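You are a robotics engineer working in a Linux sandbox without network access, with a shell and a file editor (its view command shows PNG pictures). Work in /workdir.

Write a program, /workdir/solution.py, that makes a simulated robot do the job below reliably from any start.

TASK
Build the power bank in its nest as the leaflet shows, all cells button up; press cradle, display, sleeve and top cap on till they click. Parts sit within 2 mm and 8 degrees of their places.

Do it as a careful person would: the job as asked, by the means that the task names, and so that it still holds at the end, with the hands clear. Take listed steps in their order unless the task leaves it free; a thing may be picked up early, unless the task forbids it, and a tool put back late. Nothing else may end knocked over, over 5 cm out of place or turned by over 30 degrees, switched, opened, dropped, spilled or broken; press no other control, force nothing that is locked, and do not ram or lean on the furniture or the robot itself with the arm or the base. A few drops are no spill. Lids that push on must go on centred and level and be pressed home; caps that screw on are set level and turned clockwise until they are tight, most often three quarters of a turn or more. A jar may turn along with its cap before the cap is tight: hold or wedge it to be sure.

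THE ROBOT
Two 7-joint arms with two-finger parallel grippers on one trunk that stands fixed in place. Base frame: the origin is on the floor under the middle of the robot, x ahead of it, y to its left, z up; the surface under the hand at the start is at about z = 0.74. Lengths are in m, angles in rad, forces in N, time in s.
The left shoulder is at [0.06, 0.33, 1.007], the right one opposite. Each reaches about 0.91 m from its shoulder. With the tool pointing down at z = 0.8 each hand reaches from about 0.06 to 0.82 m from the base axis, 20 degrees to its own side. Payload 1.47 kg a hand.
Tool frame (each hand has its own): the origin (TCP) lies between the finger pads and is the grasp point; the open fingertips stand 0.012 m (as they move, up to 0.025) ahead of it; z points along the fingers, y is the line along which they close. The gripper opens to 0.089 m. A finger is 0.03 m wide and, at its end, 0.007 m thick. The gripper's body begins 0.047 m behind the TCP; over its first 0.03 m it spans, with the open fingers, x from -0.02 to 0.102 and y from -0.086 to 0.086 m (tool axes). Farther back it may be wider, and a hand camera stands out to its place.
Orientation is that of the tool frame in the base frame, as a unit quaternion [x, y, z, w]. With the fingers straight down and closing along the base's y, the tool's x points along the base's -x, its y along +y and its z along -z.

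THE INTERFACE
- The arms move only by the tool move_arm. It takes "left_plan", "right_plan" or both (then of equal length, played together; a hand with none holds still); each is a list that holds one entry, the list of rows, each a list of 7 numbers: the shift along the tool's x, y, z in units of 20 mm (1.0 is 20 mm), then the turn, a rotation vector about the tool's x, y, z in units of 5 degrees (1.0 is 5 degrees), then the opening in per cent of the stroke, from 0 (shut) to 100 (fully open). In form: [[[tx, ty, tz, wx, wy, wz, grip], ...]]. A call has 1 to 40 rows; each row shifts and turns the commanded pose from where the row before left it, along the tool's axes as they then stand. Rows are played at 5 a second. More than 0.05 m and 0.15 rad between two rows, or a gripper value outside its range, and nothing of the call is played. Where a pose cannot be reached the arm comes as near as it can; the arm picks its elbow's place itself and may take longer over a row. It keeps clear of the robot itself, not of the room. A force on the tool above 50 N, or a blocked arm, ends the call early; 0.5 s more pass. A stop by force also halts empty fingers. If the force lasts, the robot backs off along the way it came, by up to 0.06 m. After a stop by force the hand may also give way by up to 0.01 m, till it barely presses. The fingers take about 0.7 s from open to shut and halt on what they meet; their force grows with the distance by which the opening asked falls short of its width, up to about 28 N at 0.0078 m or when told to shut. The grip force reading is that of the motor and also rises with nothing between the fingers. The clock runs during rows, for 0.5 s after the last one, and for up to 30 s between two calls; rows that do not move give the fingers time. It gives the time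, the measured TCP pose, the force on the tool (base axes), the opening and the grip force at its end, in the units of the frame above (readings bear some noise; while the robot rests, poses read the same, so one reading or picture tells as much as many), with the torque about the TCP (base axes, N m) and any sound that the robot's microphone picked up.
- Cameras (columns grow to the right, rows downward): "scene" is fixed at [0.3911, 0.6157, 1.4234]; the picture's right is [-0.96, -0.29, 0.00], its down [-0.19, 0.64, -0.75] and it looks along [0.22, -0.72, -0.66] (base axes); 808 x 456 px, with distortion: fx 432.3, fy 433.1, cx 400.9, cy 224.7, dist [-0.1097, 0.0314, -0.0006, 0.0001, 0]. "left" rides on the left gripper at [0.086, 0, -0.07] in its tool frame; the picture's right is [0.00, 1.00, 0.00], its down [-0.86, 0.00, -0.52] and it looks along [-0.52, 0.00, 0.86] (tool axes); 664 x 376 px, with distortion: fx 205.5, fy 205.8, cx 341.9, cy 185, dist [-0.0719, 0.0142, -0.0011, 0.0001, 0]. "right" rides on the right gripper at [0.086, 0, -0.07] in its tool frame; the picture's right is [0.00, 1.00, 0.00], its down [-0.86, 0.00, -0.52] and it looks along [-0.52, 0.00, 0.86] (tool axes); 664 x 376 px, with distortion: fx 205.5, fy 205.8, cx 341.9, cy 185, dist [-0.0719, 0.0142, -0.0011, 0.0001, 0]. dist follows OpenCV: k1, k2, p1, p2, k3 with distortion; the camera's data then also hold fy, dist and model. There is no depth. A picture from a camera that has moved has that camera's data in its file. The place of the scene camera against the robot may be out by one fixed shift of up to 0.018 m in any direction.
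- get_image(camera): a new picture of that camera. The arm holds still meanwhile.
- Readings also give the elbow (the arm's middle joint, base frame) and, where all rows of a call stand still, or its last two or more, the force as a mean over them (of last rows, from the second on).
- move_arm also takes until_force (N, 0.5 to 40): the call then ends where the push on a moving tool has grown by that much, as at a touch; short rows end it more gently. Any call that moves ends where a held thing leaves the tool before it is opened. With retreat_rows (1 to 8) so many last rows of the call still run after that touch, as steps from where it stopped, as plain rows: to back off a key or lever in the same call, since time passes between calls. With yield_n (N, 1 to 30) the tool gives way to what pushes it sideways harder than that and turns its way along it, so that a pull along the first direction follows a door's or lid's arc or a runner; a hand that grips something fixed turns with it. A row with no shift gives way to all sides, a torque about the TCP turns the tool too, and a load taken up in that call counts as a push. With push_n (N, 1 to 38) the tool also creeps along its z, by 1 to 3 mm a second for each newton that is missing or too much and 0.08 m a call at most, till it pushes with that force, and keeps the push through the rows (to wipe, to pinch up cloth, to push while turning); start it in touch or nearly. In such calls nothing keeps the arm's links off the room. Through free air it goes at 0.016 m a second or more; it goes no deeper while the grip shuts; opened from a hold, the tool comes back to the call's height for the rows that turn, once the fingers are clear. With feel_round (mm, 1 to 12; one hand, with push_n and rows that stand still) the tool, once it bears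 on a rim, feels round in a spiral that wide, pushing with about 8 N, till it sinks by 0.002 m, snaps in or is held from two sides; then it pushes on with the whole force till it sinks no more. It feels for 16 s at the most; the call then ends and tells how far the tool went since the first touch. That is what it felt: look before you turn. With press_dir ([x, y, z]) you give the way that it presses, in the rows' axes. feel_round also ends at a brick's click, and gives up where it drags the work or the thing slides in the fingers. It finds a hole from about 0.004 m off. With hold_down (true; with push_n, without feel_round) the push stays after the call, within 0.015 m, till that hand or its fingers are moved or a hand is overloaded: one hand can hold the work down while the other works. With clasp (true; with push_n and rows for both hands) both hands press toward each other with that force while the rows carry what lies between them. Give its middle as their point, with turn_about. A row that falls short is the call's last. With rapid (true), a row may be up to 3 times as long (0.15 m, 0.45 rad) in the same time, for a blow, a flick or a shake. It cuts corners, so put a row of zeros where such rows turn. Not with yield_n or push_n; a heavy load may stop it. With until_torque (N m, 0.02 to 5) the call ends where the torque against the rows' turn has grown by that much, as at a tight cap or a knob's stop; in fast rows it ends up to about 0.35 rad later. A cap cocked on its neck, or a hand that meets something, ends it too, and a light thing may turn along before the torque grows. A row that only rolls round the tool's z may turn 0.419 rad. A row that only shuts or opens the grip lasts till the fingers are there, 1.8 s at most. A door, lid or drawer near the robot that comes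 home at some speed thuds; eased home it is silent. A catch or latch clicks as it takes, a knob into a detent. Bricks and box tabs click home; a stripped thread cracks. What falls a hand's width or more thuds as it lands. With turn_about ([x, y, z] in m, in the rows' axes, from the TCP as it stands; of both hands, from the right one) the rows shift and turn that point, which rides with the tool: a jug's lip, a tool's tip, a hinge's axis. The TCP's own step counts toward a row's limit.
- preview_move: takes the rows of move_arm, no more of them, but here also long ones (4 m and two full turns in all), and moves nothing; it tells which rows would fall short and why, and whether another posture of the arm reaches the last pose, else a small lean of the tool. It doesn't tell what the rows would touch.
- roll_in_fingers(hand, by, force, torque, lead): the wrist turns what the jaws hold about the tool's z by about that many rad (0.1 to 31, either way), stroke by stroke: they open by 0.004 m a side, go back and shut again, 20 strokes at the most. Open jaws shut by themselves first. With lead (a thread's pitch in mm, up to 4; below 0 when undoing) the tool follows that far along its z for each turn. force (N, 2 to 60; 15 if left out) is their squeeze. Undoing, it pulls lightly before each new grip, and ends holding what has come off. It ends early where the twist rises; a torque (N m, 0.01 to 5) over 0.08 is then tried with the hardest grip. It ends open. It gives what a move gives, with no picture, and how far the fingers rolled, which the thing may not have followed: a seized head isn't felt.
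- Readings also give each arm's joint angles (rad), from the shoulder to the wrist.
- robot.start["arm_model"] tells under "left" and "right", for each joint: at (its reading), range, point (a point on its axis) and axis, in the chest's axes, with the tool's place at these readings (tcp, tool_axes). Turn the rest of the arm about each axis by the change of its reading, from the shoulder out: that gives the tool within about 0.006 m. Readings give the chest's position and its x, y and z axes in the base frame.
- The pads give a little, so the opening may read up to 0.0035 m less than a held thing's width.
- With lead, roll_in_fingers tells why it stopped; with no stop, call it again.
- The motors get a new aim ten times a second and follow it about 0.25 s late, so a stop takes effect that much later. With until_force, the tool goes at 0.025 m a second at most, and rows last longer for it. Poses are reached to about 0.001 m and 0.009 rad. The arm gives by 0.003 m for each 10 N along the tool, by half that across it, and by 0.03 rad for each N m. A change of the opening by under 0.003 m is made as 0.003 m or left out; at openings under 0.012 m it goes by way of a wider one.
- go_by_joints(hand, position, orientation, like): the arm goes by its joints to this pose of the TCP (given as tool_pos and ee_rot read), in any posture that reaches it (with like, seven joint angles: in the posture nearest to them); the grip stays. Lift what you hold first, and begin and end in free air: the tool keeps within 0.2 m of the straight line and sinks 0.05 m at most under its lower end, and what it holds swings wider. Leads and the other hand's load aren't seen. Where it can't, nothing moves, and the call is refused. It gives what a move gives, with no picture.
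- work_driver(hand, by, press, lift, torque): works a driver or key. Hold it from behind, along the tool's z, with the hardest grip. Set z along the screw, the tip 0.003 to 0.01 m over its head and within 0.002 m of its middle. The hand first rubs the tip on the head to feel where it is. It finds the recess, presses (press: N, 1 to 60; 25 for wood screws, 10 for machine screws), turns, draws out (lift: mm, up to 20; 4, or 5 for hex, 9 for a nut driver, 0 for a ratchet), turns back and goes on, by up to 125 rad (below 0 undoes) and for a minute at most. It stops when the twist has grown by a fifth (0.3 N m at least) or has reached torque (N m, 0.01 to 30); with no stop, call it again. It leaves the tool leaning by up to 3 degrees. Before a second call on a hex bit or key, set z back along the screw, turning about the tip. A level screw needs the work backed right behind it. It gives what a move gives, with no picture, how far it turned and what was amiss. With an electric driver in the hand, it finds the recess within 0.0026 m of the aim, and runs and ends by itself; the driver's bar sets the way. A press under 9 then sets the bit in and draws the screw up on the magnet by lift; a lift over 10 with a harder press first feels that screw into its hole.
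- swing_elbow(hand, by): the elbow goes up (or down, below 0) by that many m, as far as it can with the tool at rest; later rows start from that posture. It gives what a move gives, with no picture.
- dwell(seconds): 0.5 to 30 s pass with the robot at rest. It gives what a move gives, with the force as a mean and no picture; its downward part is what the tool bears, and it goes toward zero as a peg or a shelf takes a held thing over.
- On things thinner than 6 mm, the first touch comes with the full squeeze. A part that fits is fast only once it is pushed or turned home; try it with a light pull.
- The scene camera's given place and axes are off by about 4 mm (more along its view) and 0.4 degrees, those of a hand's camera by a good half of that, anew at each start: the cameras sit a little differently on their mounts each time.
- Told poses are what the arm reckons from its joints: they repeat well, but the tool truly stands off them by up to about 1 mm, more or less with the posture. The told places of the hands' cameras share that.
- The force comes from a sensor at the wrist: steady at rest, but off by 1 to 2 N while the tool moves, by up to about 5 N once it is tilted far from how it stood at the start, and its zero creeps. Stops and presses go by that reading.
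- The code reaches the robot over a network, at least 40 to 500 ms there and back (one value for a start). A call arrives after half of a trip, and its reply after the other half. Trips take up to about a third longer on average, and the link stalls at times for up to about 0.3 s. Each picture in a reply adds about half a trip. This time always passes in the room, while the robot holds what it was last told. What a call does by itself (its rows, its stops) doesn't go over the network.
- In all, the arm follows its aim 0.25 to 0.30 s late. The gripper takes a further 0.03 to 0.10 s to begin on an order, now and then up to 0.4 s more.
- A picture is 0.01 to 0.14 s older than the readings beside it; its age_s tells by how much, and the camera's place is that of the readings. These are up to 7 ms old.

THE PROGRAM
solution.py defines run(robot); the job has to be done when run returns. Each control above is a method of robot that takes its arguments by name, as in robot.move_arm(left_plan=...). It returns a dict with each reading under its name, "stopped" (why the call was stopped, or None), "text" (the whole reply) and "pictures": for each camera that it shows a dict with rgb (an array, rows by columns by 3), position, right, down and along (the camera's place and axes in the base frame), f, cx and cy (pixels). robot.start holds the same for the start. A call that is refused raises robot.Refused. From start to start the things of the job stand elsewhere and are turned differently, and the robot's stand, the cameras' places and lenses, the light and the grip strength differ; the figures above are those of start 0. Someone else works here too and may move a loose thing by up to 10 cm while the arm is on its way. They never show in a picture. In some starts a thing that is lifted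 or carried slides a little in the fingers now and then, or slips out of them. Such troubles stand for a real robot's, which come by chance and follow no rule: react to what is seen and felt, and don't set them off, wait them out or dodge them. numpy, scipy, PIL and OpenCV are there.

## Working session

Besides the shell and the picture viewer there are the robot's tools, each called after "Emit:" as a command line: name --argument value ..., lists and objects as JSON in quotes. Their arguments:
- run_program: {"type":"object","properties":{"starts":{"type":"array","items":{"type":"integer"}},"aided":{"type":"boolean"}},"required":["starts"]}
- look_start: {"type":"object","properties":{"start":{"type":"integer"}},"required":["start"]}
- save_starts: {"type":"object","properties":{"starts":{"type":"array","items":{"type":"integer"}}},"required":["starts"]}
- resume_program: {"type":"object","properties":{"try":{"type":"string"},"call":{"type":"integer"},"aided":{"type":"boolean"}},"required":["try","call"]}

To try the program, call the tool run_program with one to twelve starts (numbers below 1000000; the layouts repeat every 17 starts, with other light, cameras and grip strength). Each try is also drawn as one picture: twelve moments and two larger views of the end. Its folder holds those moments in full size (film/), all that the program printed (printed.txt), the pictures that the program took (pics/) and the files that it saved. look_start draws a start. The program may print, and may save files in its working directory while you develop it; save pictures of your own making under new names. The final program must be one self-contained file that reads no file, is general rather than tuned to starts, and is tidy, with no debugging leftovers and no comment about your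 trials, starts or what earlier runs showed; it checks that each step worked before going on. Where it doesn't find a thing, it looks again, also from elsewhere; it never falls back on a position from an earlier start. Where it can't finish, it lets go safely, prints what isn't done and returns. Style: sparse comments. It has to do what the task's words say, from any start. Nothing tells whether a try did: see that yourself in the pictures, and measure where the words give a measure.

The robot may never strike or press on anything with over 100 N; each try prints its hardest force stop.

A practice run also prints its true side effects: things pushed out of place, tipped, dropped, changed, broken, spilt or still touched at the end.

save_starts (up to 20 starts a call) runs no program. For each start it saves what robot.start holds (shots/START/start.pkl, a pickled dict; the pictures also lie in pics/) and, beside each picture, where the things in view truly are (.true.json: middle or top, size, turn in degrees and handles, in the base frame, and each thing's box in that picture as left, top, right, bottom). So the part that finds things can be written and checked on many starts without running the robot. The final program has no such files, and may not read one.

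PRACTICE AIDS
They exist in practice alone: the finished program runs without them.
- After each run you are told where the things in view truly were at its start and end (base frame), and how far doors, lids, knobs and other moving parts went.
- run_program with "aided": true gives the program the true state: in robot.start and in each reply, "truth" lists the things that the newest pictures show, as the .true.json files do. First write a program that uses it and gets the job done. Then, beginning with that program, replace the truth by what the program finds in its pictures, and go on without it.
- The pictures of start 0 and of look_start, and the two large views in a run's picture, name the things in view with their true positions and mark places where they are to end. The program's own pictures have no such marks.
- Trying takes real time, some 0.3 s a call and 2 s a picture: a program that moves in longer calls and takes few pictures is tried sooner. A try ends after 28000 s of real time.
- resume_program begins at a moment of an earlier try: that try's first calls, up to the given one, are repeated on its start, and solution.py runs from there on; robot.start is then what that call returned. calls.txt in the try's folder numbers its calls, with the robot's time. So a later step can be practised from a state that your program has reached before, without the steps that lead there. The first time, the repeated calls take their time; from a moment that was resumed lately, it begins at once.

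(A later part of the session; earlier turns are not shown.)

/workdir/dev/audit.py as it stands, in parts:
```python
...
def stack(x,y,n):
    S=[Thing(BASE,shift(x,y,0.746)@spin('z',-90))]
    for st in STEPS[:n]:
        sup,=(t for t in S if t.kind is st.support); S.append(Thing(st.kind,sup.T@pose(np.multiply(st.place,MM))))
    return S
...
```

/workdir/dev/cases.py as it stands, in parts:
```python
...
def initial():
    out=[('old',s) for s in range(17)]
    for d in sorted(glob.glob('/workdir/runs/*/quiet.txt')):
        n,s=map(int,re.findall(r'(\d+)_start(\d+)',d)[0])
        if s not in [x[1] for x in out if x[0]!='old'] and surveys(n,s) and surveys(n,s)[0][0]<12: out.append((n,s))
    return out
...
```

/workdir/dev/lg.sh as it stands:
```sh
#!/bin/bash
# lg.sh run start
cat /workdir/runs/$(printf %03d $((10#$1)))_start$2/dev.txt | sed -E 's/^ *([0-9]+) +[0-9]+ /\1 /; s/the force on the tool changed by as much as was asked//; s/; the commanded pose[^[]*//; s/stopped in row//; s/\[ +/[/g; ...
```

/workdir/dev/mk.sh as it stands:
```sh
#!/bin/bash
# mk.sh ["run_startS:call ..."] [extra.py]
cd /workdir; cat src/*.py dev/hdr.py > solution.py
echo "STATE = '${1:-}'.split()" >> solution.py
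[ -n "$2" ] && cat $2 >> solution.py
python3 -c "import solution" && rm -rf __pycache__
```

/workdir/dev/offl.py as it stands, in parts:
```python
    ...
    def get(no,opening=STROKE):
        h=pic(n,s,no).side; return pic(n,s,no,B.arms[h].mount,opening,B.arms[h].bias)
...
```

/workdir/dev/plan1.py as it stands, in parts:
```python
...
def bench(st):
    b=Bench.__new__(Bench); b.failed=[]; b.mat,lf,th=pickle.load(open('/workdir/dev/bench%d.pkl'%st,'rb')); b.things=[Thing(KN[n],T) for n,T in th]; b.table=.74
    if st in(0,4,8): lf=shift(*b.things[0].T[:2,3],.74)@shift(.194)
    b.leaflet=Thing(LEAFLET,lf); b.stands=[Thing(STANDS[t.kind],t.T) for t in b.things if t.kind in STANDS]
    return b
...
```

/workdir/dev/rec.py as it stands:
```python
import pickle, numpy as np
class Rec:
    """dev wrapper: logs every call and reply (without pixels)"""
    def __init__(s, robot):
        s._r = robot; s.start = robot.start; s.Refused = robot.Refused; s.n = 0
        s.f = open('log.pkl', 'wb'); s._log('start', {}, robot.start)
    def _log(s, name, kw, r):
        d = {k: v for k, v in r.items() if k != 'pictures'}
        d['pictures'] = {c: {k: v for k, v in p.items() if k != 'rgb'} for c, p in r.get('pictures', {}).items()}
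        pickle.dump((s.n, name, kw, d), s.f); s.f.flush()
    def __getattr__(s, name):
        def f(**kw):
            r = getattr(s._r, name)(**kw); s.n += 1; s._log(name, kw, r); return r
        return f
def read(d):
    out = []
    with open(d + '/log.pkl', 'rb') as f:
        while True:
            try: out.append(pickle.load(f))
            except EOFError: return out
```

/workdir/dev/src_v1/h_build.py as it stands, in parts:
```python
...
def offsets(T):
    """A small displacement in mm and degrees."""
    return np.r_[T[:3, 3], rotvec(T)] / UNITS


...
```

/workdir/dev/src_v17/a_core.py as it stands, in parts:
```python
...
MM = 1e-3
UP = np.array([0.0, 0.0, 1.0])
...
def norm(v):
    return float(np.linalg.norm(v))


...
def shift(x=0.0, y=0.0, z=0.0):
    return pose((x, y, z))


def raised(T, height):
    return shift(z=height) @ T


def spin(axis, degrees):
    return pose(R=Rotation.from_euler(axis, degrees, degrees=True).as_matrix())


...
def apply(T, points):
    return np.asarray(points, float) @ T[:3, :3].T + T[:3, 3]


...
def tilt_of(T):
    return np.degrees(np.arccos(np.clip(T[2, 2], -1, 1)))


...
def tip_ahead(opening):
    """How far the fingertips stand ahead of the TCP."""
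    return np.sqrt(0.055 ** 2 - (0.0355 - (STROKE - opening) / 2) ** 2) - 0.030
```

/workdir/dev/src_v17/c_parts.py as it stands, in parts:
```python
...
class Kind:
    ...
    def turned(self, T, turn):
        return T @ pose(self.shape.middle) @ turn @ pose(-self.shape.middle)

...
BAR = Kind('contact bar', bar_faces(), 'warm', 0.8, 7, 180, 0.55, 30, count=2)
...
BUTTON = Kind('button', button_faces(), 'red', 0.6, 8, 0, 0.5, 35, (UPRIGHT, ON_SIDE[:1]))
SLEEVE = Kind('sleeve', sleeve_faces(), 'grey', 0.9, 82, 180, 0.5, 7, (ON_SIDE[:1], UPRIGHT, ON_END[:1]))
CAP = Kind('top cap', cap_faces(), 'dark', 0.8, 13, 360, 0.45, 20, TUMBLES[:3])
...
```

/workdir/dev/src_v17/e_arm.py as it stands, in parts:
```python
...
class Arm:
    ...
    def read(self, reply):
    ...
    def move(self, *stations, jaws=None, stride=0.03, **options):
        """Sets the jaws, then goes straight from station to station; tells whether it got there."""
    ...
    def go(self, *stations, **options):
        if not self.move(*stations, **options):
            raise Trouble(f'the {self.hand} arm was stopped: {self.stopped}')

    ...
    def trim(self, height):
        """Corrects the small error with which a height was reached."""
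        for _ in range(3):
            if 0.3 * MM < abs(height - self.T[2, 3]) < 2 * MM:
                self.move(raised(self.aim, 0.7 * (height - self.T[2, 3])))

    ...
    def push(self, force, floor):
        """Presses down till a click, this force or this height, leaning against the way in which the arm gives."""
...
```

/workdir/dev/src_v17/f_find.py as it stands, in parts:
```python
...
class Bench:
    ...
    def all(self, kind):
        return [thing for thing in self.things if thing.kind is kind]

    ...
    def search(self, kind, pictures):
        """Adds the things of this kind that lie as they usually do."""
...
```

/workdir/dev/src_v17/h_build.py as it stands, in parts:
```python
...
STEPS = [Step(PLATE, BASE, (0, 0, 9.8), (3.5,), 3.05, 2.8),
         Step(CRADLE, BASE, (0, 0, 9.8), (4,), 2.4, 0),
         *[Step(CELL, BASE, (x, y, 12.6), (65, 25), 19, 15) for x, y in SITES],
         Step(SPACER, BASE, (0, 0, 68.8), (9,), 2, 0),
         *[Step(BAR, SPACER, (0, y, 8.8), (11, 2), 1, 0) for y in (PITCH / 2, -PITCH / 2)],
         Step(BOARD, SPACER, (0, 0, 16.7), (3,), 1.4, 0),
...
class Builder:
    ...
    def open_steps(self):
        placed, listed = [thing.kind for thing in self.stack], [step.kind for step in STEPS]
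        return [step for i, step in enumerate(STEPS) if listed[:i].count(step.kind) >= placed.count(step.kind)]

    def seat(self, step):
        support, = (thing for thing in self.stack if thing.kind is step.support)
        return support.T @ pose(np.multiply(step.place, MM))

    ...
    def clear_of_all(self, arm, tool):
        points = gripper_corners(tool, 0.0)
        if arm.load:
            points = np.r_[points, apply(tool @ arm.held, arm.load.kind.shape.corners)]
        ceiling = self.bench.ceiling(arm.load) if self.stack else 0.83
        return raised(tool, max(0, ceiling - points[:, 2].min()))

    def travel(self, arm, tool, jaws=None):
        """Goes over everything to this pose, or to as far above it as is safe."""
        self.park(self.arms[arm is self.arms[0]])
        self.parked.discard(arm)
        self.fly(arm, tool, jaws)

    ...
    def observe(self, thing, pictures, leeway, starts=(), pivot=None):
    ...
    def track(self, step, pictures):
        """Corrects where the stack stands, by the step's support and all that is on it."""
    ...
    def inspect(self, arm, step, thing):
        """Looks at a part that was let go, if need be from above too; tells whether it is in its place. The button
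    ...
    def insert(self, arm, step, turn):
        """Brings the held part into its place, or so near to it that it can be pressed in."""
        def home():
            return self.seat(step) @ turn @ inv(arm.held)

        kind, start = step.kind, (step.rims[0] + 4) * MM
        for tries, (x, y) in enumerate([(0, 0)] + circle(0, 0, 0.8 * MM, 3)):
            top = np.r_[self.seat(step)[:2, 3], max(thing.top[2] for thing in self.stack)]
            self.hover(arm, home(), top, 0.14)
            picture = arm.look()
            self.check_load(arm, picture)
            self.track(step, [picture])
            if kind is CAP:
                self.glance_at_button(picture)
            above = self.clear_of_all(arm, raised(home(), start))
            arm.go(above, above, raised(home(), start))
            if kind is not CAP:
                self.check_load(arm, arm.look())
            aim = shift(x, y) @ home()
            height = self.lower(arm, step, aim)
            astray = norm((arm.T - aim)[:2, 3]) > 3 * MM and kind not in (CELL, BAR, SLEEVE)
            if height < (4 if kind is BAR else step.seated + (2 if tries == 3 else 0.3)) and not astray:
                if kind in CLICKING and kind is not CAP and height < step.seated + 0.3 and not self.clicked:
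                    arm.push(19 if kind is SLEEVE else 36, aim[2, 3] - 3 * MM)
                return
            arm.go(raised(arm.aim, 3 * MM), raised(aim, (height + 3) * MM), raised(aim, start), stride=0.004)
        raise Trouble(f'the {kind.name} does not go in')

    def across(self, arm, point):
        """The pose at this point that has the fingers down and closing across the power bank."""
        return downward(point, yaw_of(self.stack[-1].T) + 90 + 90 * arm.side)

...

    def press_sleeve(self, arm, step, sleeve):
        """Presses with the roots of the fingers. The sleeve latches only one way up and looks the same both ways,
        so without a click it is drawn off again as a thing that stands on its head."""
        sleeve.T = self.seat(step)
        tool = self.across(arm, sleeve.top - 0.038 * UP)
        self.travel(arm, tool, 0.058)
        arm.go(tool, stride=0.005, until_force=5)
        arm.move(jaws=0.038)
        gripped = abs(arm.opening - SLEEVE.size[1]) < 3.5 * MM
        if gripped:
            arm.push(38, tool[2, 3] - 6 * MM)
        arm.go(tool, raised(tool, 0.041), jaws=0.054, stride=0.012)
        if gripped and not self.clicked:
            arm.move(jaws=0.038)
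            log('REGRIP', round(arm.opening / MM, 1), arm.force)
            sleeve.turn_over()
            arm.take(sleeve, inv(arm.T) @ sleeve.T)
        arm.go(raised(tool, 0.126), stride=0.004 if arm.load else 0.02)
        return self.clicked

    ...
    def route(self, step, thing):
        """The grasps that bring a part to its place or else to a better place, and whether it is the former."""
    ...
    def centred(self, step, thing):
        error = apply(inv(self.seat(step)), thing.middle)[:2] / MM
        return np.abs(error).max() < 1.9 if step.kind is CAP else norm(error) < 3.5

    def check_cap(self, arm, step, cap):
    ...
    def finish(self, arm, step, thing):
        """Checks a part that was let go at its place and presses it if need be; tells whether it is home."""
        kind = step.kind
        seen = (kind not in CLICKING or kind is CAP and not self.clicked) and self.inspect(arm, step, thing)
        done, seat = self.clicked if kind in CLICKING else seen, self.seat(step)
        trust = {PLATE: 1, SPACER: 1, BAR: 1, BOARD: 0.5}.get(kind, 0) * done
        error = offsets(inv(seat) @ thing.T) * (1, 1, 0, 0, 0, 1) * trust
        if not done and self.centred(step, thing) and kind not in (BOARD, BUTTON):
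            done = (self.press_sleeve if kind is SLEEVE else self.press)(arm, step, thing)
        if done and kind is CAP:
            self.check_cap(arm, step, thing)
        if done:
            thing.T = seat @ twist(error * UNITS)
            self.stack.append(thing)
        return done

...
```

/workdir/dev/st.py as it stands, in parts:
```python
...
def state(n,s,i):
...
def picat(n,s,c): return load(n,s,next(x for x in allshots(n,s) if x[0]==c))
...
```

View /tmp/a.png

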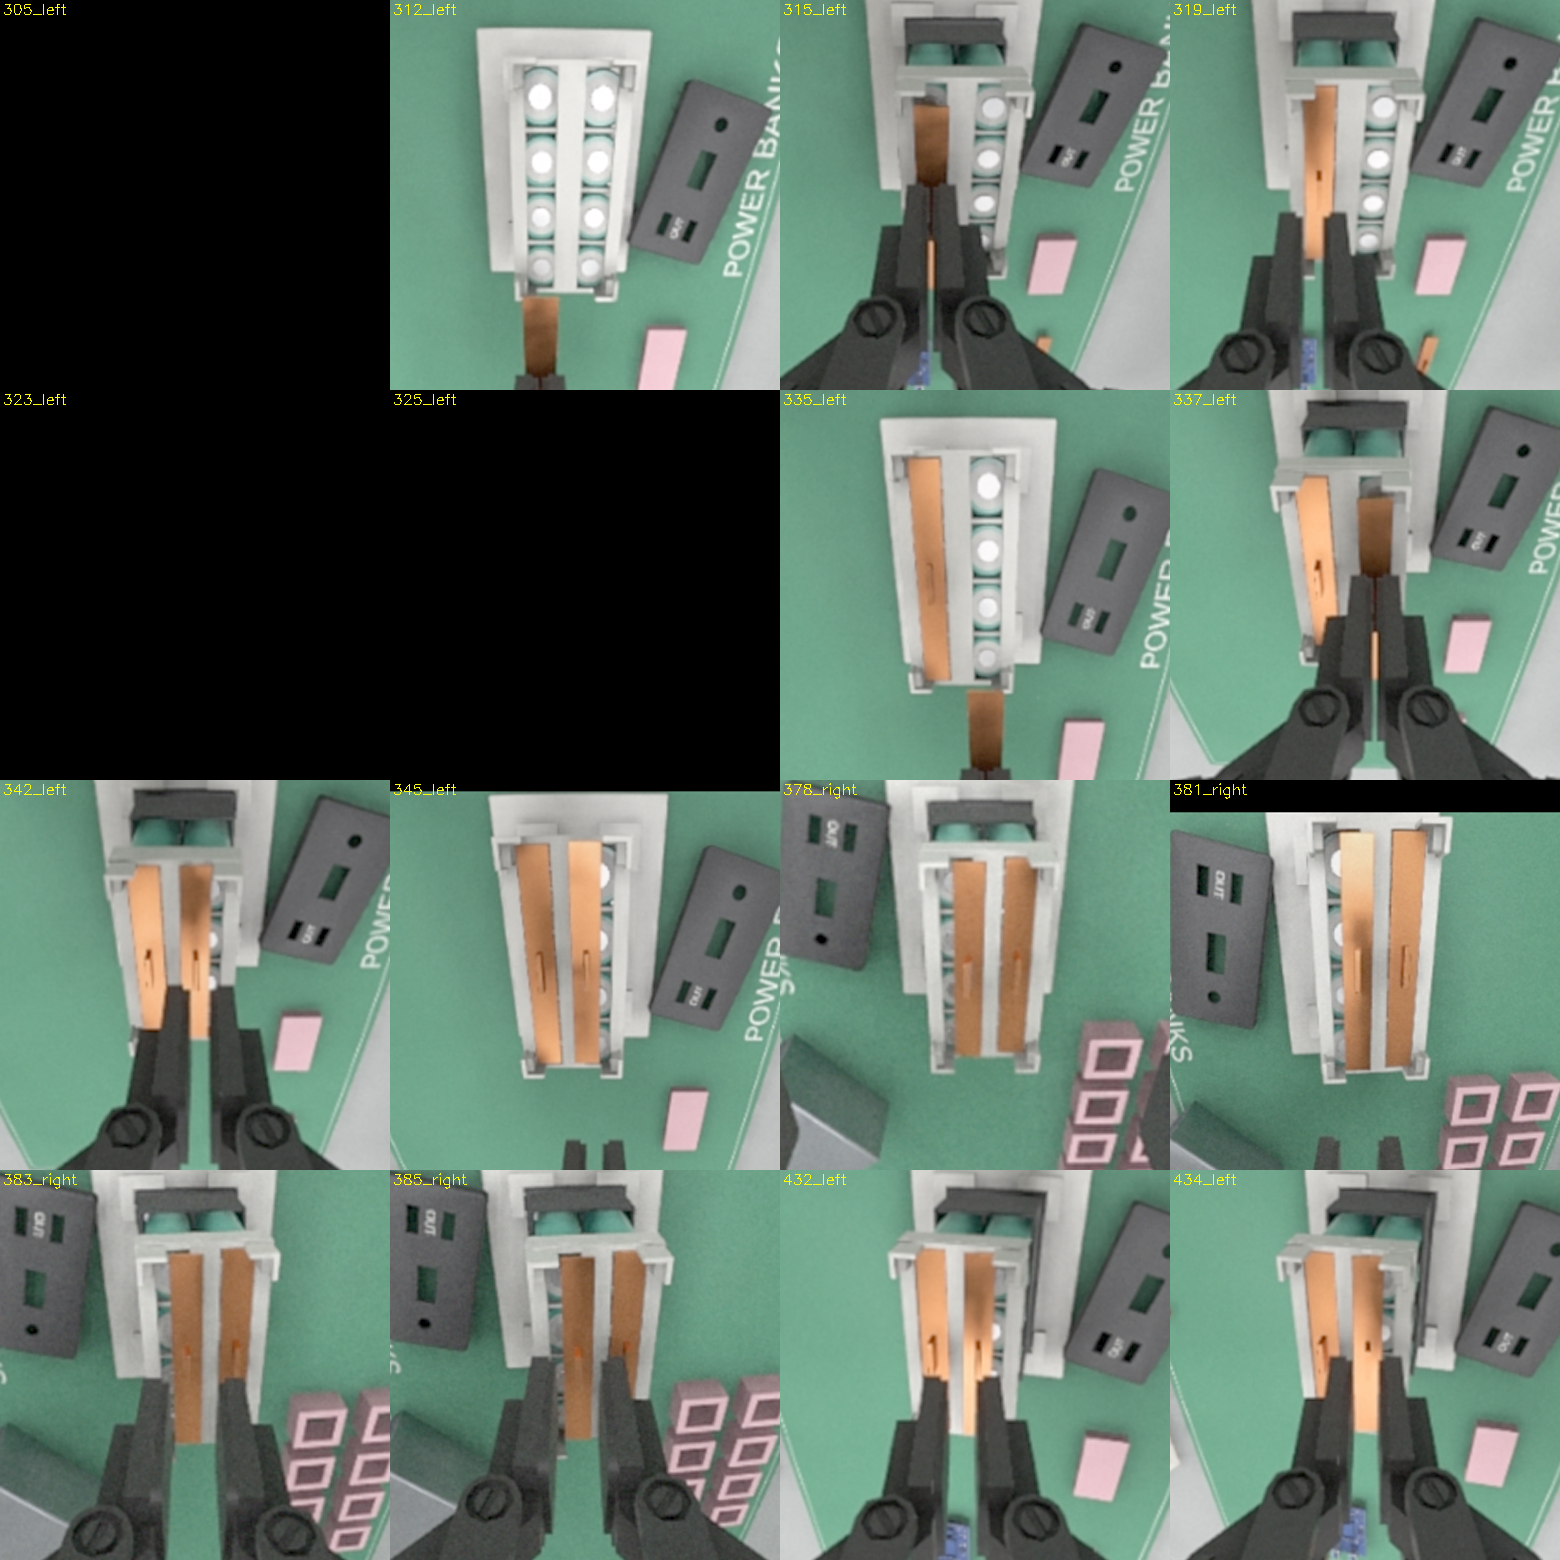

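```bash
cd /workdir; for f in runs/0{55,56,57,58,59,60,61,62,63,66}_start*/dev.txt; do awk -v f=$f '/== STEP/{k=$6" "$7} k ~ /contact bar/ && /lower|FEEL|RUB|TOUCH|TROUBLE|inspect|in hand/{a[++n]=$0} /== STEP/{if(feel){print f; for(i=1;i<=n;i++)print a[i]} n=0; feel=0} k ~ /contact bar/ && /FEEL|RUB|TROUBLE/{feel=1}' $f 2>/dev/null; done | cut -c1-190 | head -120; echo; for f in runs/0{55,56,57,58,59,60,61,62,63,66}_start*/dev.txt; do awk '/== STEP/{k=$6" "$7} k ~ /contact bar/ && /lower/{print}' $f 2>/dev/null; done | sed 's/.*lower \[//; s/\].*//' | awk '{printf "%.1f ", $3}'
```

```text
runs/058_start138/dev.txt
 494   862 in hand contact bar [ 0.61  0.58  0.58  0.55  0.54  0.52 -0.53 -0.55]  [ 0.46 -0.09  0.01  0.16 -0.06 -0.06]
 496   865 in hand contact bar [ 0.64  0.66 -0.31 -0.33 -0.37  0.58  0.5   0.49] SWUNG [ 0.24  0.11  0.02 -0.2   4.18  0.07]
 497   869 lower [-0.08 -0.31  3.5 ] [-0.4 -0.1  0.1]
 498   887 FEEL [-0.68 -0.61 -1.  ] [-0.3  0.3  3.6] 
 501   888 inspect contact bar 0.62 [ 0.06  0.07  0.39  0.28 -0.47  0.03] 0.48
runs/058_start139/dev.txt
 517   857 in hand contact bar [ 0.57  0.54  0.54  0.52  0.51  0.49 -0.59 -0.6 ]  [ 0.46 -0.    0.01 -0.   -0.05 -0.01]
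 519   859 in hand contact bar [ 0.58  0.68  0.53  0.5   0.49  0.48 -0.51 -0.5 ] SWUNG [ 0.22  0.19  0.05 -0.34  6.29  0.12]
 520   863 lower [0.29 0.09 5.95] [ 0.  -0.9  0.4]
 521   871 FEEL [ 1.09 -1.61  0.05] [-0.2 -0.8  1. ] : it sank and bears again, or is held from
 524   873 inspect contact bar 0.58 [ 0.16  0.15  0.01  0.08 -0.22  0.5 ] 0.44
runs/058_start140/dev.txt
 441   702 TROUBLE the contact bar slipped out of the fingers
runs/058_start140/dev.txt
 488   777 TROUBLE the contact bar slipped out of the fingers
runs/058_start141/dev.txt
 470   951 in hand contact bar [ 0.57  0.56  0.55  0.53  0.52  0.51 -0.58 -0.59]  [ 0.31  0.05  0.   -0.09 -0.01  0.03]
 472   954 in hand contact bar [ 0.56  0.6  -0.37 -0.4   0.48  0.48 -0.58 -0.59] SWUNG [ 0.23 -0.    0.02  0.01  4.61  0.  ]
 473   959 lower [ 0.16 -0.6   1.21] [-0.4  0.  -0.4]
 474   977 FEEL [ 2.66  1.4  -1.49] [-0.9 -0.2  3.3] 
 477   979 inspect contact bar 0.57 [-0.06 -0.13  0.2  -0.32 -0.45  0.08] 0.45
runs/058_start141/dev.txt
 492  1002 in hand contact bar [ 0.58  0.55  0.55  0.53  0.52  0.51 -0.59 -0.6 ]  [ 0.4  -0.01  0.01  0.01 -0.03 -0.01]
 494  1005 in hand contact bar [ 0.61  0.66 -0.33 -0.35 -0.39  0.55  0.48 -0.63] SWUNG [ 0.19  0.06  0.02 -0.09  4.75  0.03]
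 495  1009 lower [0.12 0.33 7.53] [0.  0.  0.5]
 496  1027 FEEL [-0.88 -1.47 -1.07] [0.6 0.3 2.8] 
 499  1029 inspect contact bar 0.62 [-0.04  0.12  0.03 -0.26 -0.13  0.28] 0.52
runs/059_start142/dev.txt
 275   447 in hand contact bar [ 0.59  0.57  0.57  0.54  0.53  0.52 -0.59 -0.6 ]  [ 0.19  0.1  -0.   -0.2   0.04  0.06]
 277   450 in hand contact bar [0.67 0.68 0.65 0.61 0.61 0.6  0.57 0.59] SWUNG [ 0.39  0.1   0.03 -0.24  4.57  0.05]
 278   454 lower [0.66 0.03 1.81] [-0.2 -0.1 -0.2]
 279   471 FEEL [ 1.16  2.23 -1.29] [-0.7 -0.3  3.6] 
 282   473 inspect contact bar 0.57 [-0.    0.01  0.35  0.37 -0.39 -0.52] 0.46
runs/059_start142/dev.txt
 294   490 in hand contact bar [ 0.57  0.57 -0.4   0.55  0.51  0.5  -0.56  0.36]  [ 0.03  0.   -0.01 -0.02  0.06 -0.  ]
 295   492 TROUBLE the contact bar slipped out of the fingers
runs/059_start142/dev.txt
 378   630 in hand contact bar [ 0.57  0.56 -0.41  0.54 -0.59 -0.61 -0.6  -0.61]  [ 0.05 -0.14 -0.01  0.26  0.08 -0.09]
 380   632 in hand contact bar [ 0.63  0.68 -0.28 -0.3  -0.46  0.49 -0.46  0.48] SWUNG [ 0.29  0.06  0.05 -0.09  6.37  0.02]
 381   636 lower [ 0.58 -0.18  5.57] [0.  0.2 0.8]
 382   653 FEEL [1.18 2.22 2.47] [ 0.1 -1.1  4.7] 
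 383   655 lower [ 0.85 -0.75 -0.83] [ 0.  -0.8  5.3]
 386   657 inspect contact bar 0.61 [ 0.12  0.26  0.21  0.65 -0.32  0.14] 0.52
runs/059_start143/dev.txt
 321   549 TROUBLE the contact bar slipped out of the fingers
runs/059_start143/dev.txt
 367   629 in hand contact bar [ 0.57  0.58 -0.39  0.56  0.51  0.49 -0.57 -0.58] SWUNG [ 0.2   0.02  0.   -0.05  1.84  0.01]
 369   632 in hand contact bar [0.68 0.69 0.61 0.58 0.56 0.54 0.52 0.52] SWUNG [ 0.36  0.06  0.   -0.12  2.25  0.04]
 370   635 lower [0.66 0.23 7.72] [-0.7 -0.3 -0.2]
 371   653 FEEL [-1.74 -2.07 -1.68] [-0.3  0.4  3.9] 
 374   654 inspect contact bar 0.62 [ 0.07 -0.41 -0.03 -0.29 -1.28 -0.23] 0.49
runs/059_start143/dev.txt
 484   904 TROUBLE the contact bar slipped out of the fingers
runs/059_start143/dev.txt
 528   983 in hand contact bar [ 0.6   0.58  0.58  0.55 -0.56 -0.58 -0.56 -0.57]  [ 0.3  -0.02  0.    0.02 -0.   -0.01]
 530   986 in hand contact bar [0.65 0.68 0.64 0.61 0.59 0.57 0.53 0.55] SWUNG [ 0.25  0.07  0.02 -0.15  4.16  0.03]
 531   991 lower [ 0.35 -0.24  1.51] [-1.1  0.3  0.2]
 532  1009 FEEL [-0.25 -1.84 -1.79] [-0.7  0.2  2.4] 
 535  1010 inspect contact bar 0.61 [ 0.11 -0.55  0.13  0.27 -0.22  0.57] 0.46
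runs/059_start144/dev.txt
 280   496 in hand contact bar [ 0.64  0.62  0.62  0.59  0.58  0.57 -0.49  0.38]  [ 0.21  0.02 -0.   -0.04  0.02  0.02]
 282   498 in hand contact bar [ 0.67  0.69 -0.32  0.63  0.6   0.59  0.53  0.57] SWUNG [ 0.32  0.05  0.02 -0.19  3.86  0.05]
 283   503 lower [ 0.1  -0.87  1.31] [ 0.4  0.1 -0.6]
 284   521 FEEL [-1.1  -1.97 -1.09] [0.1 0.6 3.6] 
 287   523 inspect contact bar 0.6 [ 0.06 -0.18 -0.06  0.24 -0.94 -0.66] 0.47
runs/059_start144/dev.txt
 299   542 in hand contact bar [ 0.62  0.59  0.59  0.57 -0.56  0.55 -0.55 -0.57]  [ 0.37  0.08  0.   -0.19 -0.01  0.06]
 301   544 in hand contact bar [ 0.63  0.67  0.48  0.52  0.44  0.44 -0.52  0.44] SWUNG [ 0.37  0.08  0.02 -0.13  4.46  0.03]
 302   548 lower [0.06 0.14 6.61] [ 0.3 -0.2 -1.1]
 303   566 FEEL [-1.34  1.64 -1.49] [ 0.6 -1.8  2.5] 
 306   568 inspect contact bar 0.53 [ 0.18 -0.54  0.38  0.3  -0.11  0.87] 0.4
runs/059_start145/dev.txt
 289   493 in hand contact bar [ 0.58  0.55  0.55  0.53  0.52  0.51 -0.54 -0.55]  [ 0.29  0.11  0.   -0.23 -0.    0.08]
 291   496 in hand contact bar [ 0.56  0.59 -0.39 -0.41 -0.4   0.54 -0.56 -0.55] SWUNG [ 0.23  0.18  0.02 -0.4   4.33  0.1 ]
 292   500 lower [ 0.11 -0.28  7.11] [-0.1  0.  -0.2]
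 293   517 FEEL [-1.79  0.32 -1.09] [0.3 0.  3.6] 
 296   519 inspect contact bar 0.54 [ 0.02 -0.23  0.51  0.17 -0.73  0.56] 0.38
runs/059_start146/dev.txt
 377   864 in hand contact bar [ 0.59  0.57  0.57  0.54  0.54  0.53 -0.6  -0.6 ]  [ 0.3  -0.03 -0.01  0.1   0.05 -0.02]
 379   867 in hand contact bar [ 0.64  0.68 -0.29 -0.31 -0.47  0.47 -0.47  0.48] SWUNG [ 0.39  0.04  0.04 -0.05  5.68  0.04]
 380   871 lower [0.04 0.35 6.64] [0.1 0.3 0.4]
 381   883 FEEL [ 0.14  0.75 -0.86] [0.5 0.3 1.1] : it sank and bears again, or is held from
 384   885 inspect contact bar 0.58 [ 0.11  0.12  0.52 -0.06 -0.28 -0.75] 0.46
runs/059_start146/dev.txt
 397   905 in hand contact bar [ 0.6   0.6  -0.35 -0.39  0.55  0.54 -0.59 -0.6 ] SWUNG [ 0.23 -0.02  0.03  0.08  5.11 -0.01]
 399   908 in hand contact bar [ 0.69  0.67 -0.3   0.65  0.57  0.55  0.54  0.54]  [ 0.05  0.03 -0.02  0.07  0.13 -0.01]
 400   913 lower [ 0.59 -0.3   2.56] [0.6 0.4 0. ]
 401   930 FEEL [-2.21  1.8  -1.14] [ 0.9 -0.9  3.1] 
 404   932 inspect contact bar 0.59 [ 0.15 -0.37  0.24  0.3  -0.46  0.34] 0.46
runs/059_start147/dev.txt
 277   466 in hand contact bar [ 0.63  0.6   0.6   0.58  0.56  0.55 -0.53 -0.57]  [ 0.69  0.03  0.01 -0.02 -0.05 -0.01]
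 279   469 in hand contact bar [ 0.66  0.7  -0.26 -0.29 -0.33  0.67 -0.34  0.46] SWUNG [ 0.44  0.02  0.04 -0.05  6.11  0.05]
 280   473 lower [0.51 0.46 5.42] [0.1 0.5 0.7]
 281   490 FEEL [-2.09 -0.04 -0.68] [ 3.  -1.   2.9] 
 284   492 inspect contact bar 0.62 [ 0.07 -0.27  0.44 -0.22  0.08 -0.59] 0.47
runs/059_start147/dev.txt
 296   512 in hand contact bar [ 0.6   0.62  0.56  0.54  0.52  0.52 -0.58 -0.6 ] SWUNG [ 0.26 -0.01  0.01  0.02  3.56 -0.03]
 298   514 in hand contact bar [0.69 0.71 0.66 0.63 0.61 0.6  0.55 0.56] SWUNG [ 0.34  0.04  0.01 -0.01  3.28 -0.01]
 299   518 lower [-0.06 -0.57  5.5 ] [0.4 0.3 0.4]
 300   525 FEEL [ 0.84 -1.47 -0.7 ] [0.3 0.5 0.4] : it sank and bears again, or is held from
 303   527 inspect contact bar 0.67 [ 0.19 -0.46 -0.02  0.5   0.06  0.45] 0.54
runs/059_start148/dev.txt
 368   693 in hand contact bar [ 0.61  0.59 -0.38  0.57 -0.55 -0.57 -0.55 -0.56]  [ 0.11  0.05 -0.01 -0.09  0.06  0.02]
 370   696 in hand contact bar [ 0.67  0.67 -0.3  -0.33 -0.32  0.59 -0.46  0.48] SWUNG [ 0.32  0.08  0.02 -0.17  4.15  0.07]
 371   701 lower [ 0.19 -0.78  2.12] [ 0.3 -0.4  1.3]
 372   718 FEEL [-2.01  1.12 -1.18] [ 0.6 -1.1  3.1] 
 375   720 inspect contact bar 0.61 [ 0.04 -0.27  0.74 -0.22  0.37 -0.5 ] 0.46
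runs/059_start148/dev.txt
 390   743 in hand contact bar [ 0.6   0.57  0.56  0.54  0.53  0.52 -0.57 -0.58]  [ 0.55 -0.12  0.01  0.26 -0.06 -0.08]
 391   746 TROUBLE the contact bar slipped out of the fingers
runs/059_start148/dev.txt
 436   844 TROUBLE the contact bar was missed
runs/059_start149/dev.txt
 337   546 TROUBLE the contact bar slipped out of the fingers
runs/059_start149/dev.txt
 387   638 in hand contact bar [0.48 0.42 0.47 0.45 0.44 0.42 0.47 0.44]  [-1.06 -0.07  0.39  0.2  -0.11  0.02]
 395   652 TROUBLE the contact bar was missed
 400   660 in hand contact bar [ 0.56  0.54  0.53  0.51  0.36  0.34 -0.46 -0.49]  [ 0.39 -0.13  0.12  0.14  0.07  0.04]
runs/059_start150/dev.txt

0.0 3.5 -0.1 6.0 0.1 -0.1 1.2 7.5 1.8 5.6 -0.8 7.7 1.5 1.3 6.6 0.0 7.1 6.6 2.6 5.4 5.5 2.1 0.3 0.1 0.0 1.2 6.4 4.6 7.1 -0.1 1.3 3.6 0.3 1.5 6.0 0.0 0.8 6.5 1.1 6.2 -0.1 -0.2 7.6 -0.2 2.1 1.9 -0.3 4.9 0.0 4.1 0.1 1.2 -0.1 5.8 5.8 6.3 0.7 3.3 6.1 5.7 
```

```bash
cd /workdir; python3 - <<'EOF'
import re
p='src/h_build.py'; s=open(p).read()
s=s.replace("""                    arm.push(19 if kind is SLEEVE else 36, aim[2, 3] - 3 * MM)
                return
""","""                    arm.push(19 if kind is SLEEVE else 36, aim[2, 3] - 3 * MM)
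                if kind is BAR:  # feeling round may have drawn it onto the rim of its channel
                    arm.move(raised(aim, height * MM), stride=1.5 * MM, until_force=5)
                return
""")
s=s.replace("""    def press_sleeve(self, arm, step, sleeve):""","""    def comb(self, arm, step, bar):
        \"\"\"Takes a bar that lies on the rim of its channel by the fin, and lets it go right over the channel.\"\"\"
        tool = self.across(arm, self.seat(step)[:3, 3] + (4.5 * MM + tip_ahead(0)) * UP)
        start = tool @ shift(apply(inv(tool), bar.middle)[0])
        self.travel(arm, start, 0.014)
        if arm.move(start, stride=0.003, until_force=3):
            arm.trim(tool[2, 3])
            arm.move(tool, jaws=0.0, stride=1.5 * MM)
        log('COMB', offsets(inv(tool) @ start)[0], offsets(inv(tool) @ arm.T)[:3], arm.force, arm.opening / MM)
        arm.go(self.clear_of_all(arm, tool), jaws=0.008, stride=0.01)
        return self.inspect(arm, step, bar)

    def press_sleeve(self, arm, step, sleeve):""")
s=s.replace("""        return np.abs(error).max() < 1.9 if step.kind is CAP else norm(error) < 3.5
""","""        return np.abs(error).max() < 1.9 if step.kind is CAP else norm(error) < (5.5 if step.kind is BAR else 3.5)
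""")
s=s.replace("""            done = (self.press_sleeve if kind is SLEEVE else self.press)(arm, step, thing)
""","""            done = {SLEEVE: self.press_sleeve, BAR: self.comb}.get(kind, self.press)(arm, step, thing)
""")
open(p,'w').write(s)
EOF
cat dev/st.py; cat dev/offl.py | head -60; ls runs/066_start189/ | grep state | tr '\n' ' '; ls runs | grep -E "start(139|156)"; grep -n "STEP" runs/0*_start156/dev.txt
```

```text
import sys; sys.path.insert(0,'/workdir/dev')
from slips import *
class A:
    def __init__(s,h): s.hand=h; s.side=1 if h=='left' else -1; s.chain=Chain(pickle.load(open('/workdir/shots/0/start.pkl','rb')),h); s.load=None
arms=[A('left'),A('right')]
def state(n,s,i):
    d=pickle.load(open(rundir(n,s)+'/state%d.pkl'%i,'rb')); b=Bench.__new__(Bench); b.failed=[]; vars(b).update(d['bench']); b.leaflet=Thing(LEAFLET,b.leaflet)
    def thing(x):
        t=Thing(KN[x['kind']],x['T']); vars(t).update(dict(x,kind=t.kind)); return t
    b.things,b.decoys=[thing(x) for x in b.things],[thing(x) for x in b.decoys]
    b.at_first=[thing(x) for x in getattr(b,'at_first',[])]
    b.stands=[Thing(STANDS[KN[x[0]]],x[1]) for x in b.stands if isinstance(x,tuple)]
    B=Builder.__new__(Builder); B.arms,B.bench,B.stack,B.parked=arms,b,[b.things[k] for k in d['stack']],set(); B.nest,=b.all(NEST); B.handled=None
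    for a,x in zip(arms,d['arms']): vars(a).update({k:v for k,v in x.items() if k!='chain'})
    return B
def desc(t): return '%s %s yaw %.0f tilt %.0f'%(t.kind.name,(t.middle/MM).round(1),yaw_of(t.T),tilt_of(t.T))
@functools.cache
def allshots(n,s):
    d=rundir(n,s); L=read(d); fs=sorted(glob.glob(d+'/pics/*.png'),key=lambda f:int(os.path.basename(f).split('_')[0]))
    k=sum(1 for x in L if x[1]=='get_image'); fs=fs[len(fs)-k:]; out=[]; last=L[0][3]
    for c,name,kw,r in L:
        if name!='get_image': last=r
        else:
            h=kw['camera']; p=dict(r['pictures'][h],file=fs[len(out)]); out.append((c,h,p,toolof(last,h),dict(last,truth=r.get('truth',[]))))
    return out
@functools.cache
def mounts(n,s):
    M={}
    for l in open(rundir(n,s)+'/quiet.txt'):
        if 'calibrate' in l: M[l.split()[3]]=twist(np.array(l[l.index('[')+1:l.index(']')].split(),float)*UNITS)@CAMERA
    return M
def load(n,s,x):
    x[2]['rgb']=cv2.imread(x[2]['file'])[:,:,::-1]; p=rawpic(x,mounts(n,s)[x[1]]); del x[2]['rgb']; p.call,p.truth,p.file=x[0],x[4]['truth'],x[2]['file']; return p
def picat(n,s,c): return load(n,s,next(x for x in allshots(n,s) if x[0]==c))
def surveys(n,s):
    """lists of the calls of the first-round surveys"""
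    c=[x[0] for x in allshots(n,s) if any(norm((x[3][0,3]-a,abs(x[3][1,3])-b))<.012 for a,b,_ in OUTLOOKS[0]) and x[3][2,3]>.91]
    return [c[i:i+8] for i in range(0,len(c)-7,8)]
def truthof(ps):
    out=[]
    for p in ps:
        out+=[t for t in p.truth if not any(u['name']==t['name'] and norm(np.subtract(u['centre'],t['centre']))<.008 for u in out)]
    return out
import sys; sys.path.insert(0,'/workdir/dev')
from st import *
def pic(n,s,no,mount=CAMERA,opening=STROKE,bias=0):
    fn=glob.glob(rundir(n,s)+'/pics/%03d_*.json'%no)[0]; j=json.load(open(fn)); j['rgb']=cv2.imread(fn[:-4]+'png')[:,:,::-1]
    p=Picture(j,pose(np.zeros(3)+bias)@told(j)@inv(CAMERA),mount,opening); p.side='left' if 'left' in fn else 'right'; p.no=no; return p
def numbers(n,s): return sorted(int(os.path.basename(f).split('_')[0]) for f in glob.glob(rundir(n,s)+'/pics/*.png') if not os.path.basename(f).startswith('000'))
def setup(n,s,x,y):
    f='/tmp/setup_%d_%d.pkl'%(n,s)
    B=Builder.__new__(Builder); B.bench=Bench.__new__(Bench); B.nest=Thing(NEST,shift(x,y,.746)@spin('z',-90)); B.bench.things=[B.nest]; B.bench.stands=[]
    class Ar: pass
    B.arms={h:Ar() for h in ('left','right')}
    if not os.path.exists(f):
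        N=numbers(n,s); P=[pic(n,s,k) for k in N[:30]]
        V=[p for p in P[8:] if abs(abs(wrap(yaw_of(p.tool),360))-90)<3 and abs(p.tool[2,3]-.856)<.006 and norm(p.tool[:2,3]-(x,y))<.09][:4]
        out={}
        for i,h in enumerate([V[0].side,V[2].side]):
            a=B.arms[h]; a.hand=h; own=[p for p in P[:8] if p.side==h]; views=V[2*i:2*i+2]
            B.calibrate(a,own); 
            for p in views: p.frame=p.tool@a.mount
            B.calibrate(a,own,views); seen=levelled(B.observe(B.nest,views,(3,3,3,0,0,1)).T)
            if not i: B.nest.T=seen
            out[h]=(a.mount,B.nest.T[:3,3]-seen[:3,3])
        pickle.dump((out,B.nest.T),open(f,'wb'))
    out,B.nest.T=pickle.load(open(f,'rb'))
    for h in out: B.arms[h].mount,B.arms[h].bias=out[h]
    B.stack=[Thing(BASE,B.nest.T)]
    for st in STEPS[:-1]: B.stack.append(Thing(st.kind,B.seat(st)))
    B.bench.things+=B.stack
    def get(no,opening=STROKE):
        h=pic(n,s,no).side; return pic(n,s,no,B.arms[h].mount,opening,B.arms[h].bias)
    return B,get
state101.pkl state121.pkl state141.pkl state160.pkl state177.pkl state202.pkl state221.pkl state238.pkl state257.pkl state275.pkl state293.pkl state310.pkl state336.pkl state355.pkl state403.pkl state44.pkl state458.pkl state500.pkl state60.pkl state82.pkl 056_start139
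058_start139
060_start156grep: runs/0*_start156/dev.txt: No such file or directory
```

```bash
cd /workdir; W=150 dev/lg.sh 066 189 | tail -75
```

```text
410 last look 0.73 [-0.37 -0.24 0.67 -0.21 1.65 0.31]
412 gripped 81.6 [0.34 -0.43 -0.22] [-0.4 0. 0.1]
417 in hand sleeve [0.55 0.54 0.55 -0.37 0.54 0.51 0.52 0.49] SLID [-0.22 -0.04 2.31 0.08 -0.1 -0.04]
420 offered 0.67 [0.28 6.61 0.3 0.13 0.65 0.27] [0.1 -0.6 0.5]
422 offered 0.67 [-0.02 0.04 -0.8 -0.05 0.08 0.04] [0.4 -0.5 0.8]
424 gripped 46.7 [-0.32 -0.25 0.37] [0.2 0.9 0.8]
424 taken True [0.2 0.9 0.8]
426 received 0.69 [0.26 -0.07 0. -0.11 -0.13 -0.08]
432 in hand sleeve [0.65 0.63 0.62 0.59 0.59 0.56 0.56 0.53] [-0. -0.09 0.19 0.23 0.13 0.03]
432 track spacer 0.48 [-0.19 0.27 -0.01 -0.17] [0.2 0.54 0.26]
434 in hand sleeve [0.66 0.63 0.62 0.6 0.59 0.57 0.56 0.54] [-0.08 0.01 0.02 -0.03 -0.05 0.04]
435 lower [-0.48 0.39 68.71] [0.2 -0.6 0.]
436 FEEL [0.42 0.19 -0.49] [0.6 -0.2 3.5] 
437 push [570.28 31.22 2.51] 0.5 [-0.3 0.2 8.5] 0 
438 push [570.48 31.22 2.41] 0.5 [-0.5 0.7 13.5] 0 
439 push [570.28 31.32 2.41] 0.5 [0.2 -0.8 18.] 0 
440 push [570.08 31.42 1.91] 0.5 [-0.5 0.6 22.9] 0 
447 push [569.98 14.52 5.61] 0.1 [0.2 -0.5 5.9] 0 
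448 push [569.98 14.52 5.61] 0.1 [-0.2 -0.2 11.] 0 
449 push [570.08 14.52 5.51] 0.1 [-0.9 0.4 16.2] 0 
450 push [570.08 14.42 5.51] 0.1 [-1.3 0.7 21.6] 0 
451 push [570.28 14.42 5.41] 0.2 [-2.2 1.7 26.9] 0 
452 push [569.98 14.22 4.41] 0.3 [0.6 0. 29.] 0 
453 push [570.08 14.22 3.81] 0.3 [-0.6 0.2 33.2] 0 
454 push [570.28 14.22 3.71] 0.3 [-2. 1. 39.1] 0 
457 REGRIP 46.7 [0.2 -0.6 0.2]
458 == STEP 16 sleeve cpu 105
458 grasp left direct 1.1 [0.06 -0.48 -3.01] 0 47
458 grasp right direct 0.7 [-0. 0. 85.05] 0 47
462 in hand sleeve [0.69 0.66 -0.3 -0.33 -0.31 -0.33 0.54 0.51] [-0.67 0.05 -0.36 0.46 0.05 0.06]
466 offered 0.78 [-0.01 2.13 0.07 -0.09 0.34 0.14] [-2. -0.5 -2.2]
468 offered 0.66 [0.09 -0.76 -1.05 0.14 0.28 -0.43] [-2.2 -0.6 -2.1]
470 gripped 46.7 [0.43 -0.4 0.69] [-1.7 -0.9 -2.3]
470 taken True [-1.7 -0.9 -2.3]
472 received 0.69 [-1.47 0.01 2.96 -0.07 -0.11 0.26]
479 in hand sleeve [0.55 0.52 0.54 0.52 0.52 0.47 0.47 0.46] [-0.16 0.01 -0.11 0. -0.25 -0.15]
479 track spacer 0.52 [0.1 0.24 -0. -0.06] [0.3 0.78 0.2]
481 in hand sleeve [0.64 0.63 0.62 0.6 0.6 0.57 0.55 0.54] [-0.04 -0.05 -0.04 -0.15 0.1 -0.1]
482 lower [-0.67 0.71 0.98] [-0.1 -0.7 0.8]
483 push [569.7 17.2 3.78] 0.7 [-1.1 -1.5 5.7] 0 
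484 push [569.5 17.1 3.68] 0.6 [-0.1 -0.3 9.6] 0 
485 push [569.7 17. 3.58] 0.8 [-0.7 -1.1 14.5] 0 
486 push [569.8 17.2 3.48] 0.6 [-1.5 -2. 18.6] 0 
487 push [569.9 17.1 2.88] 0.8 [0. -0.7 21.8] 0 
493 push [569.8 15.5 5.56] 0.3 [-1.1 -0.2 6.9] 0 
494 push [569.8 15.4 5.46] 0.2 [0.1 -0.1 10.6] 0 
495 push [569.8 15.5 5.36] 0.1 [-1.1 -1.3 16.] 0 
496 push [570. 15.6 5.26] 0.0 [-2.4 -1.7 21.2] 0 
497 >>> heard: snap
497 push [569.4 15.3 4.16] 0.2 [-0.8 -0.4 23.1] 1 
500 == STEP 17 top cap cpu 110
500 grasp left direct 0.9 [-0. 0. 29.05] 0 47
505 sight top cap 0.75 [-1.42 -0.93 0.28 -0. 0. -0.28] [343.08 67.04 745.5] 0.0 1
507 last look 0.71 [-0.27 0.12 -0.2 -0.05 -0.4 0.1]
509 gripped 46.7 [0.48 0.63 -0.46] [0.4 -0.8 0.5]
514 in hand top cap [0.64 0.62 0.61 0.59 0.59 0.56 0.55 0.53] [-0.29 -0.05 -0. -0.02 0.29 0.19]
514 track spacer 0.42 [0.34 0.19 0.01 0.33] [0.64 0.98 0.53]
516 lower [0.13 -0.33 3.91] [0.2 -0.7 0.8]
517 FEEL [-2.87 -1.73 1.21] [2. -2.1 0.] : it sank and bears again, or is held from
522 in hand top cap [0.65 0.62 0.62 0.59 0.59 0.57 0.56 0.54] [-0.04 -0.01 -0.01 -0.02 -0.1 -0.01]
522 track spacer 0.42 [0.29 -0.35 0.02 -0.19] [0.93 0.64 0.33]
524 lower [0.41 -0.13 3.72] [0.3 -0.6 0.9]
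525 FEEL [-0.89 0.97 1.52] [0.5 1.5 3.5] 
527 inspect top cap 0.66 [-1. 0.3 1.87 -0.27 -0.62 -0.34] 0.61
530 inspect top cap 0.58 [-1.05 0.13 1.91 -0.11 -0.68 -0.3] 0.48
532 TOUCH [0.02 0.02 1.67] [0. -0.9 1.]
533 push [570.18 14.92 4.47] 0.3 [-0.3 -0.7 5.3] 0 
534 push [570.28 14.82 4.27] 0.3 [0. -0.6 9.9] 0 
535 push [570.38 14.82 4.27] 0.5 [-0.5 -0.1 15.] 0 
536 push [570.38 14.72 4.17] 0.3 [0.3 -0.5 18.2] 0 
537 push [570.48 14.82 3.97] 0.5 [-0.9 -0.4 23.4] 0 
538 >>> heard: snap
538 push [570.18 14.92 2.77] 0.3 [0.4 -0.3 26.6] 1 
541 clicked cap [-1.15 0.14 -0. 0.05 0.34 -0.23]
547 END cpu 115
```

```bash
cd /workdir; cat > dev/glance.py <<'EOF'
import sys; sys.path.insert(0,'/workdir/dev')
from st import *
import glob
for d in sorted(glob.glob('/workdir/runs/0*_start*/dev.txt'), reverse=True):
    n,s=map(int,re.search(r'(\d+)_start(\d+)',d).groups())
    if n<57 or n>66: continue
    L=open(d).read().split('\n'); st=None
    for l in L:
        if '== STEP' in l: st=int(l.split()[0]) if 'top cap' in l else None
        elif st and 'in hand top cap' in l: last=int(l.split()[0])
        elif st and 'track spacer' in l and int(l.split()[0])==last:
            try:
                B=state(n,s,st); p=picat(n,s,last); B.bench.things=[t for t in B.bench.things if t.kind is not CAP]
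                B.track(STEPS[-1],[p]); b,=B.bench.all(BUTTON)
                m=B.observe(b,[p],(1,1,1.5,3,3,3))
                t=B.observe(b,[p],(1.5,1.5,2,15,15,20),[BUTTON.turned(b.T,spin('z',y)@spin('y',70)) for y in range(0,360,45)])
                print(n,s,last,'stand %.2f toppled %.2f lead %.2f tilt %.0f'%(m.score,t.score,t.score-m.score,tilt_of(t.T)),offsets(inv(b.T)@m.T).round(1),'ALARM' if t.score>m.score+.1 and 30<tilt_of(t.T)<150 else '',flush=True)
            except Exception as e: print(n,s,last,repr(e),flush=True)
EOF
cat > dev/plan4.py <<'EOF'
import sys; sys.path.insert(0,'/workdir/dev')
from st import *
import time
B=state(66,189,500); b,=B.bench.all(BUTTON); B.stack.remove(b); step=B.open_steps()[0]; seat=B.seat(step); print(step.kind.name, seat[:3,3])
for yaw in (0,30,45,60,90,135,180,270):
  for tilt in (90,65):
    b.T=raised(BUTTON.turned(seat,spin('z',yaw)@spin('y',tilt)),1.0*MM); t0=time.time()
    g,direct=B.route(step,b)
    print(yaw,tilt,direct,[(x.arm.hand,round(x.cost,1),round(x.width/MM,1),round(x.opening/MM,1),round(180-tilt_of(b.T@x.hold)),round(tilt_of(x.goal)),(x.goal[:3,3]/MM).round()) for x in g],round(time.time()-t0,1),flush=True)
b.T=shift(.5,.2,.746); g,direct=B.route(step,b); print('upright on mat',direct,[(x.arm.hand,round(x.cost,1),x.hold[:3,3]/MM,round(180-tilt_of(b.T@x.hold))) for x in g])
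EOF
head -12 dev/lib.py; dev/mk.sh "066_start189:500"; (python3 dev/plan4.py > /tmp/plan4.txt 2>&1; python3 dev/glance.py > /tmp/glance.txt 2>&1) & sleep 45; cat /tmp/plan4.txt
```

```text
import glob, json, sys, time, pickle, os
os.environ.setdefault('OPENBLAS_NUM_THREADS', '1')
for _f in sorted(glob.glob('/workdir/src/*.py')): exec(compile(open(_f).read(), _f, 'exec'))
def log(*a, quiet=False):
    if not quiet or os.environ.get('V'): print(*a)
np.set_printoptions(precision=3, suppress=True, linewidth=220)
cv2.setNumThreads(1)
from rec import read
def told(p):
    U, _, Vt = np.linalg.svd(np.array([p['right'], p['down'], p['along']]).T)
    return pose(p['position'], U @ Vt)
def rundir(n, s=None): return glob.glob('/workdir/runs/%03d_%s' % (n, '*' if s is None else 'start%d' % s))[0]
button [ 0.57  -0.015  0.832]
0 90 False [('right', np.float64(15.6), np.float64(8.7), np.float64(19.7), 45, 0, array([535., -93., 745.]))] 27.1
```

Emit:
resume_program --try "066_start189" --call 500

```text
start 189: the program ran to its end; ended at 1049 s after 91 calls; force stops 0; side effects: none; picture: runs/070_start189/film.png
truly, at the start (base frame, m): contact plate middle [0.495, 0.145, 0.755], turned -90.0 degrees; lithium cell middle [0.692, -0.018, 0.778], turned 59.0 degrees; lithium cell middle [0.638, -0.025, 0.778], turned -165.0 degrees; lithium cell middle [0.739, 0.033, 0.778], turned 79.0 degrees; lithium cell middle [0.655, -0.304, 0.778], turned 73.0 degrees; lithium cell middle [0.652, 0.022, 0.778], turned -6.0 degrees; lithium cell middle [0.578, -0.098, 0.778], turned -131.0 degrees; lithium cell middle [0.564, -0.142, 0.778], turned -80.0 degrees; lithium cell middle [0.698, -0.239, 0.778], turned -132.0 degrees; cell spacer middle [0.682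, 0.112, 0.756], turned -171.0 degrees; contact bar middle [0.485, 0.27, 0.758], turned -90.0 degrees; contact bar middle [0.53, 0.27, 0.758], turned -90.0 degrees; charging board middle [0.6, 0.27, 0.76], turned -90.0 degrees; power button cap middle [0.7, 0.188, 0.751], turned -147.0 degrees; cell cradle middle [0.57, 0.145, 0.76], turned -90.0 degrees; charge display middle [0.555, 0.347, 0.751], turned -56.0 degrees
truly, at the end (base frame, m): charging board middle [0.571, 0.015, 0.837], turned -90.0 degrees; power button cap middle [0.571, -0.015, 0.838], turned 178.0 degrees; charge display middle [0.571, 0.009, 0.838], turned -90.0 degrees; metal sleeve middle [0.571, 0.015, 0.797], turned 90.0 degrees; top cap middle [0.571, 0.015, 0.841], turned -90.0 degrees; power bank base middle [0.571, 0.015, 0.755], turned -90.0 degrees
the power bank is built
```

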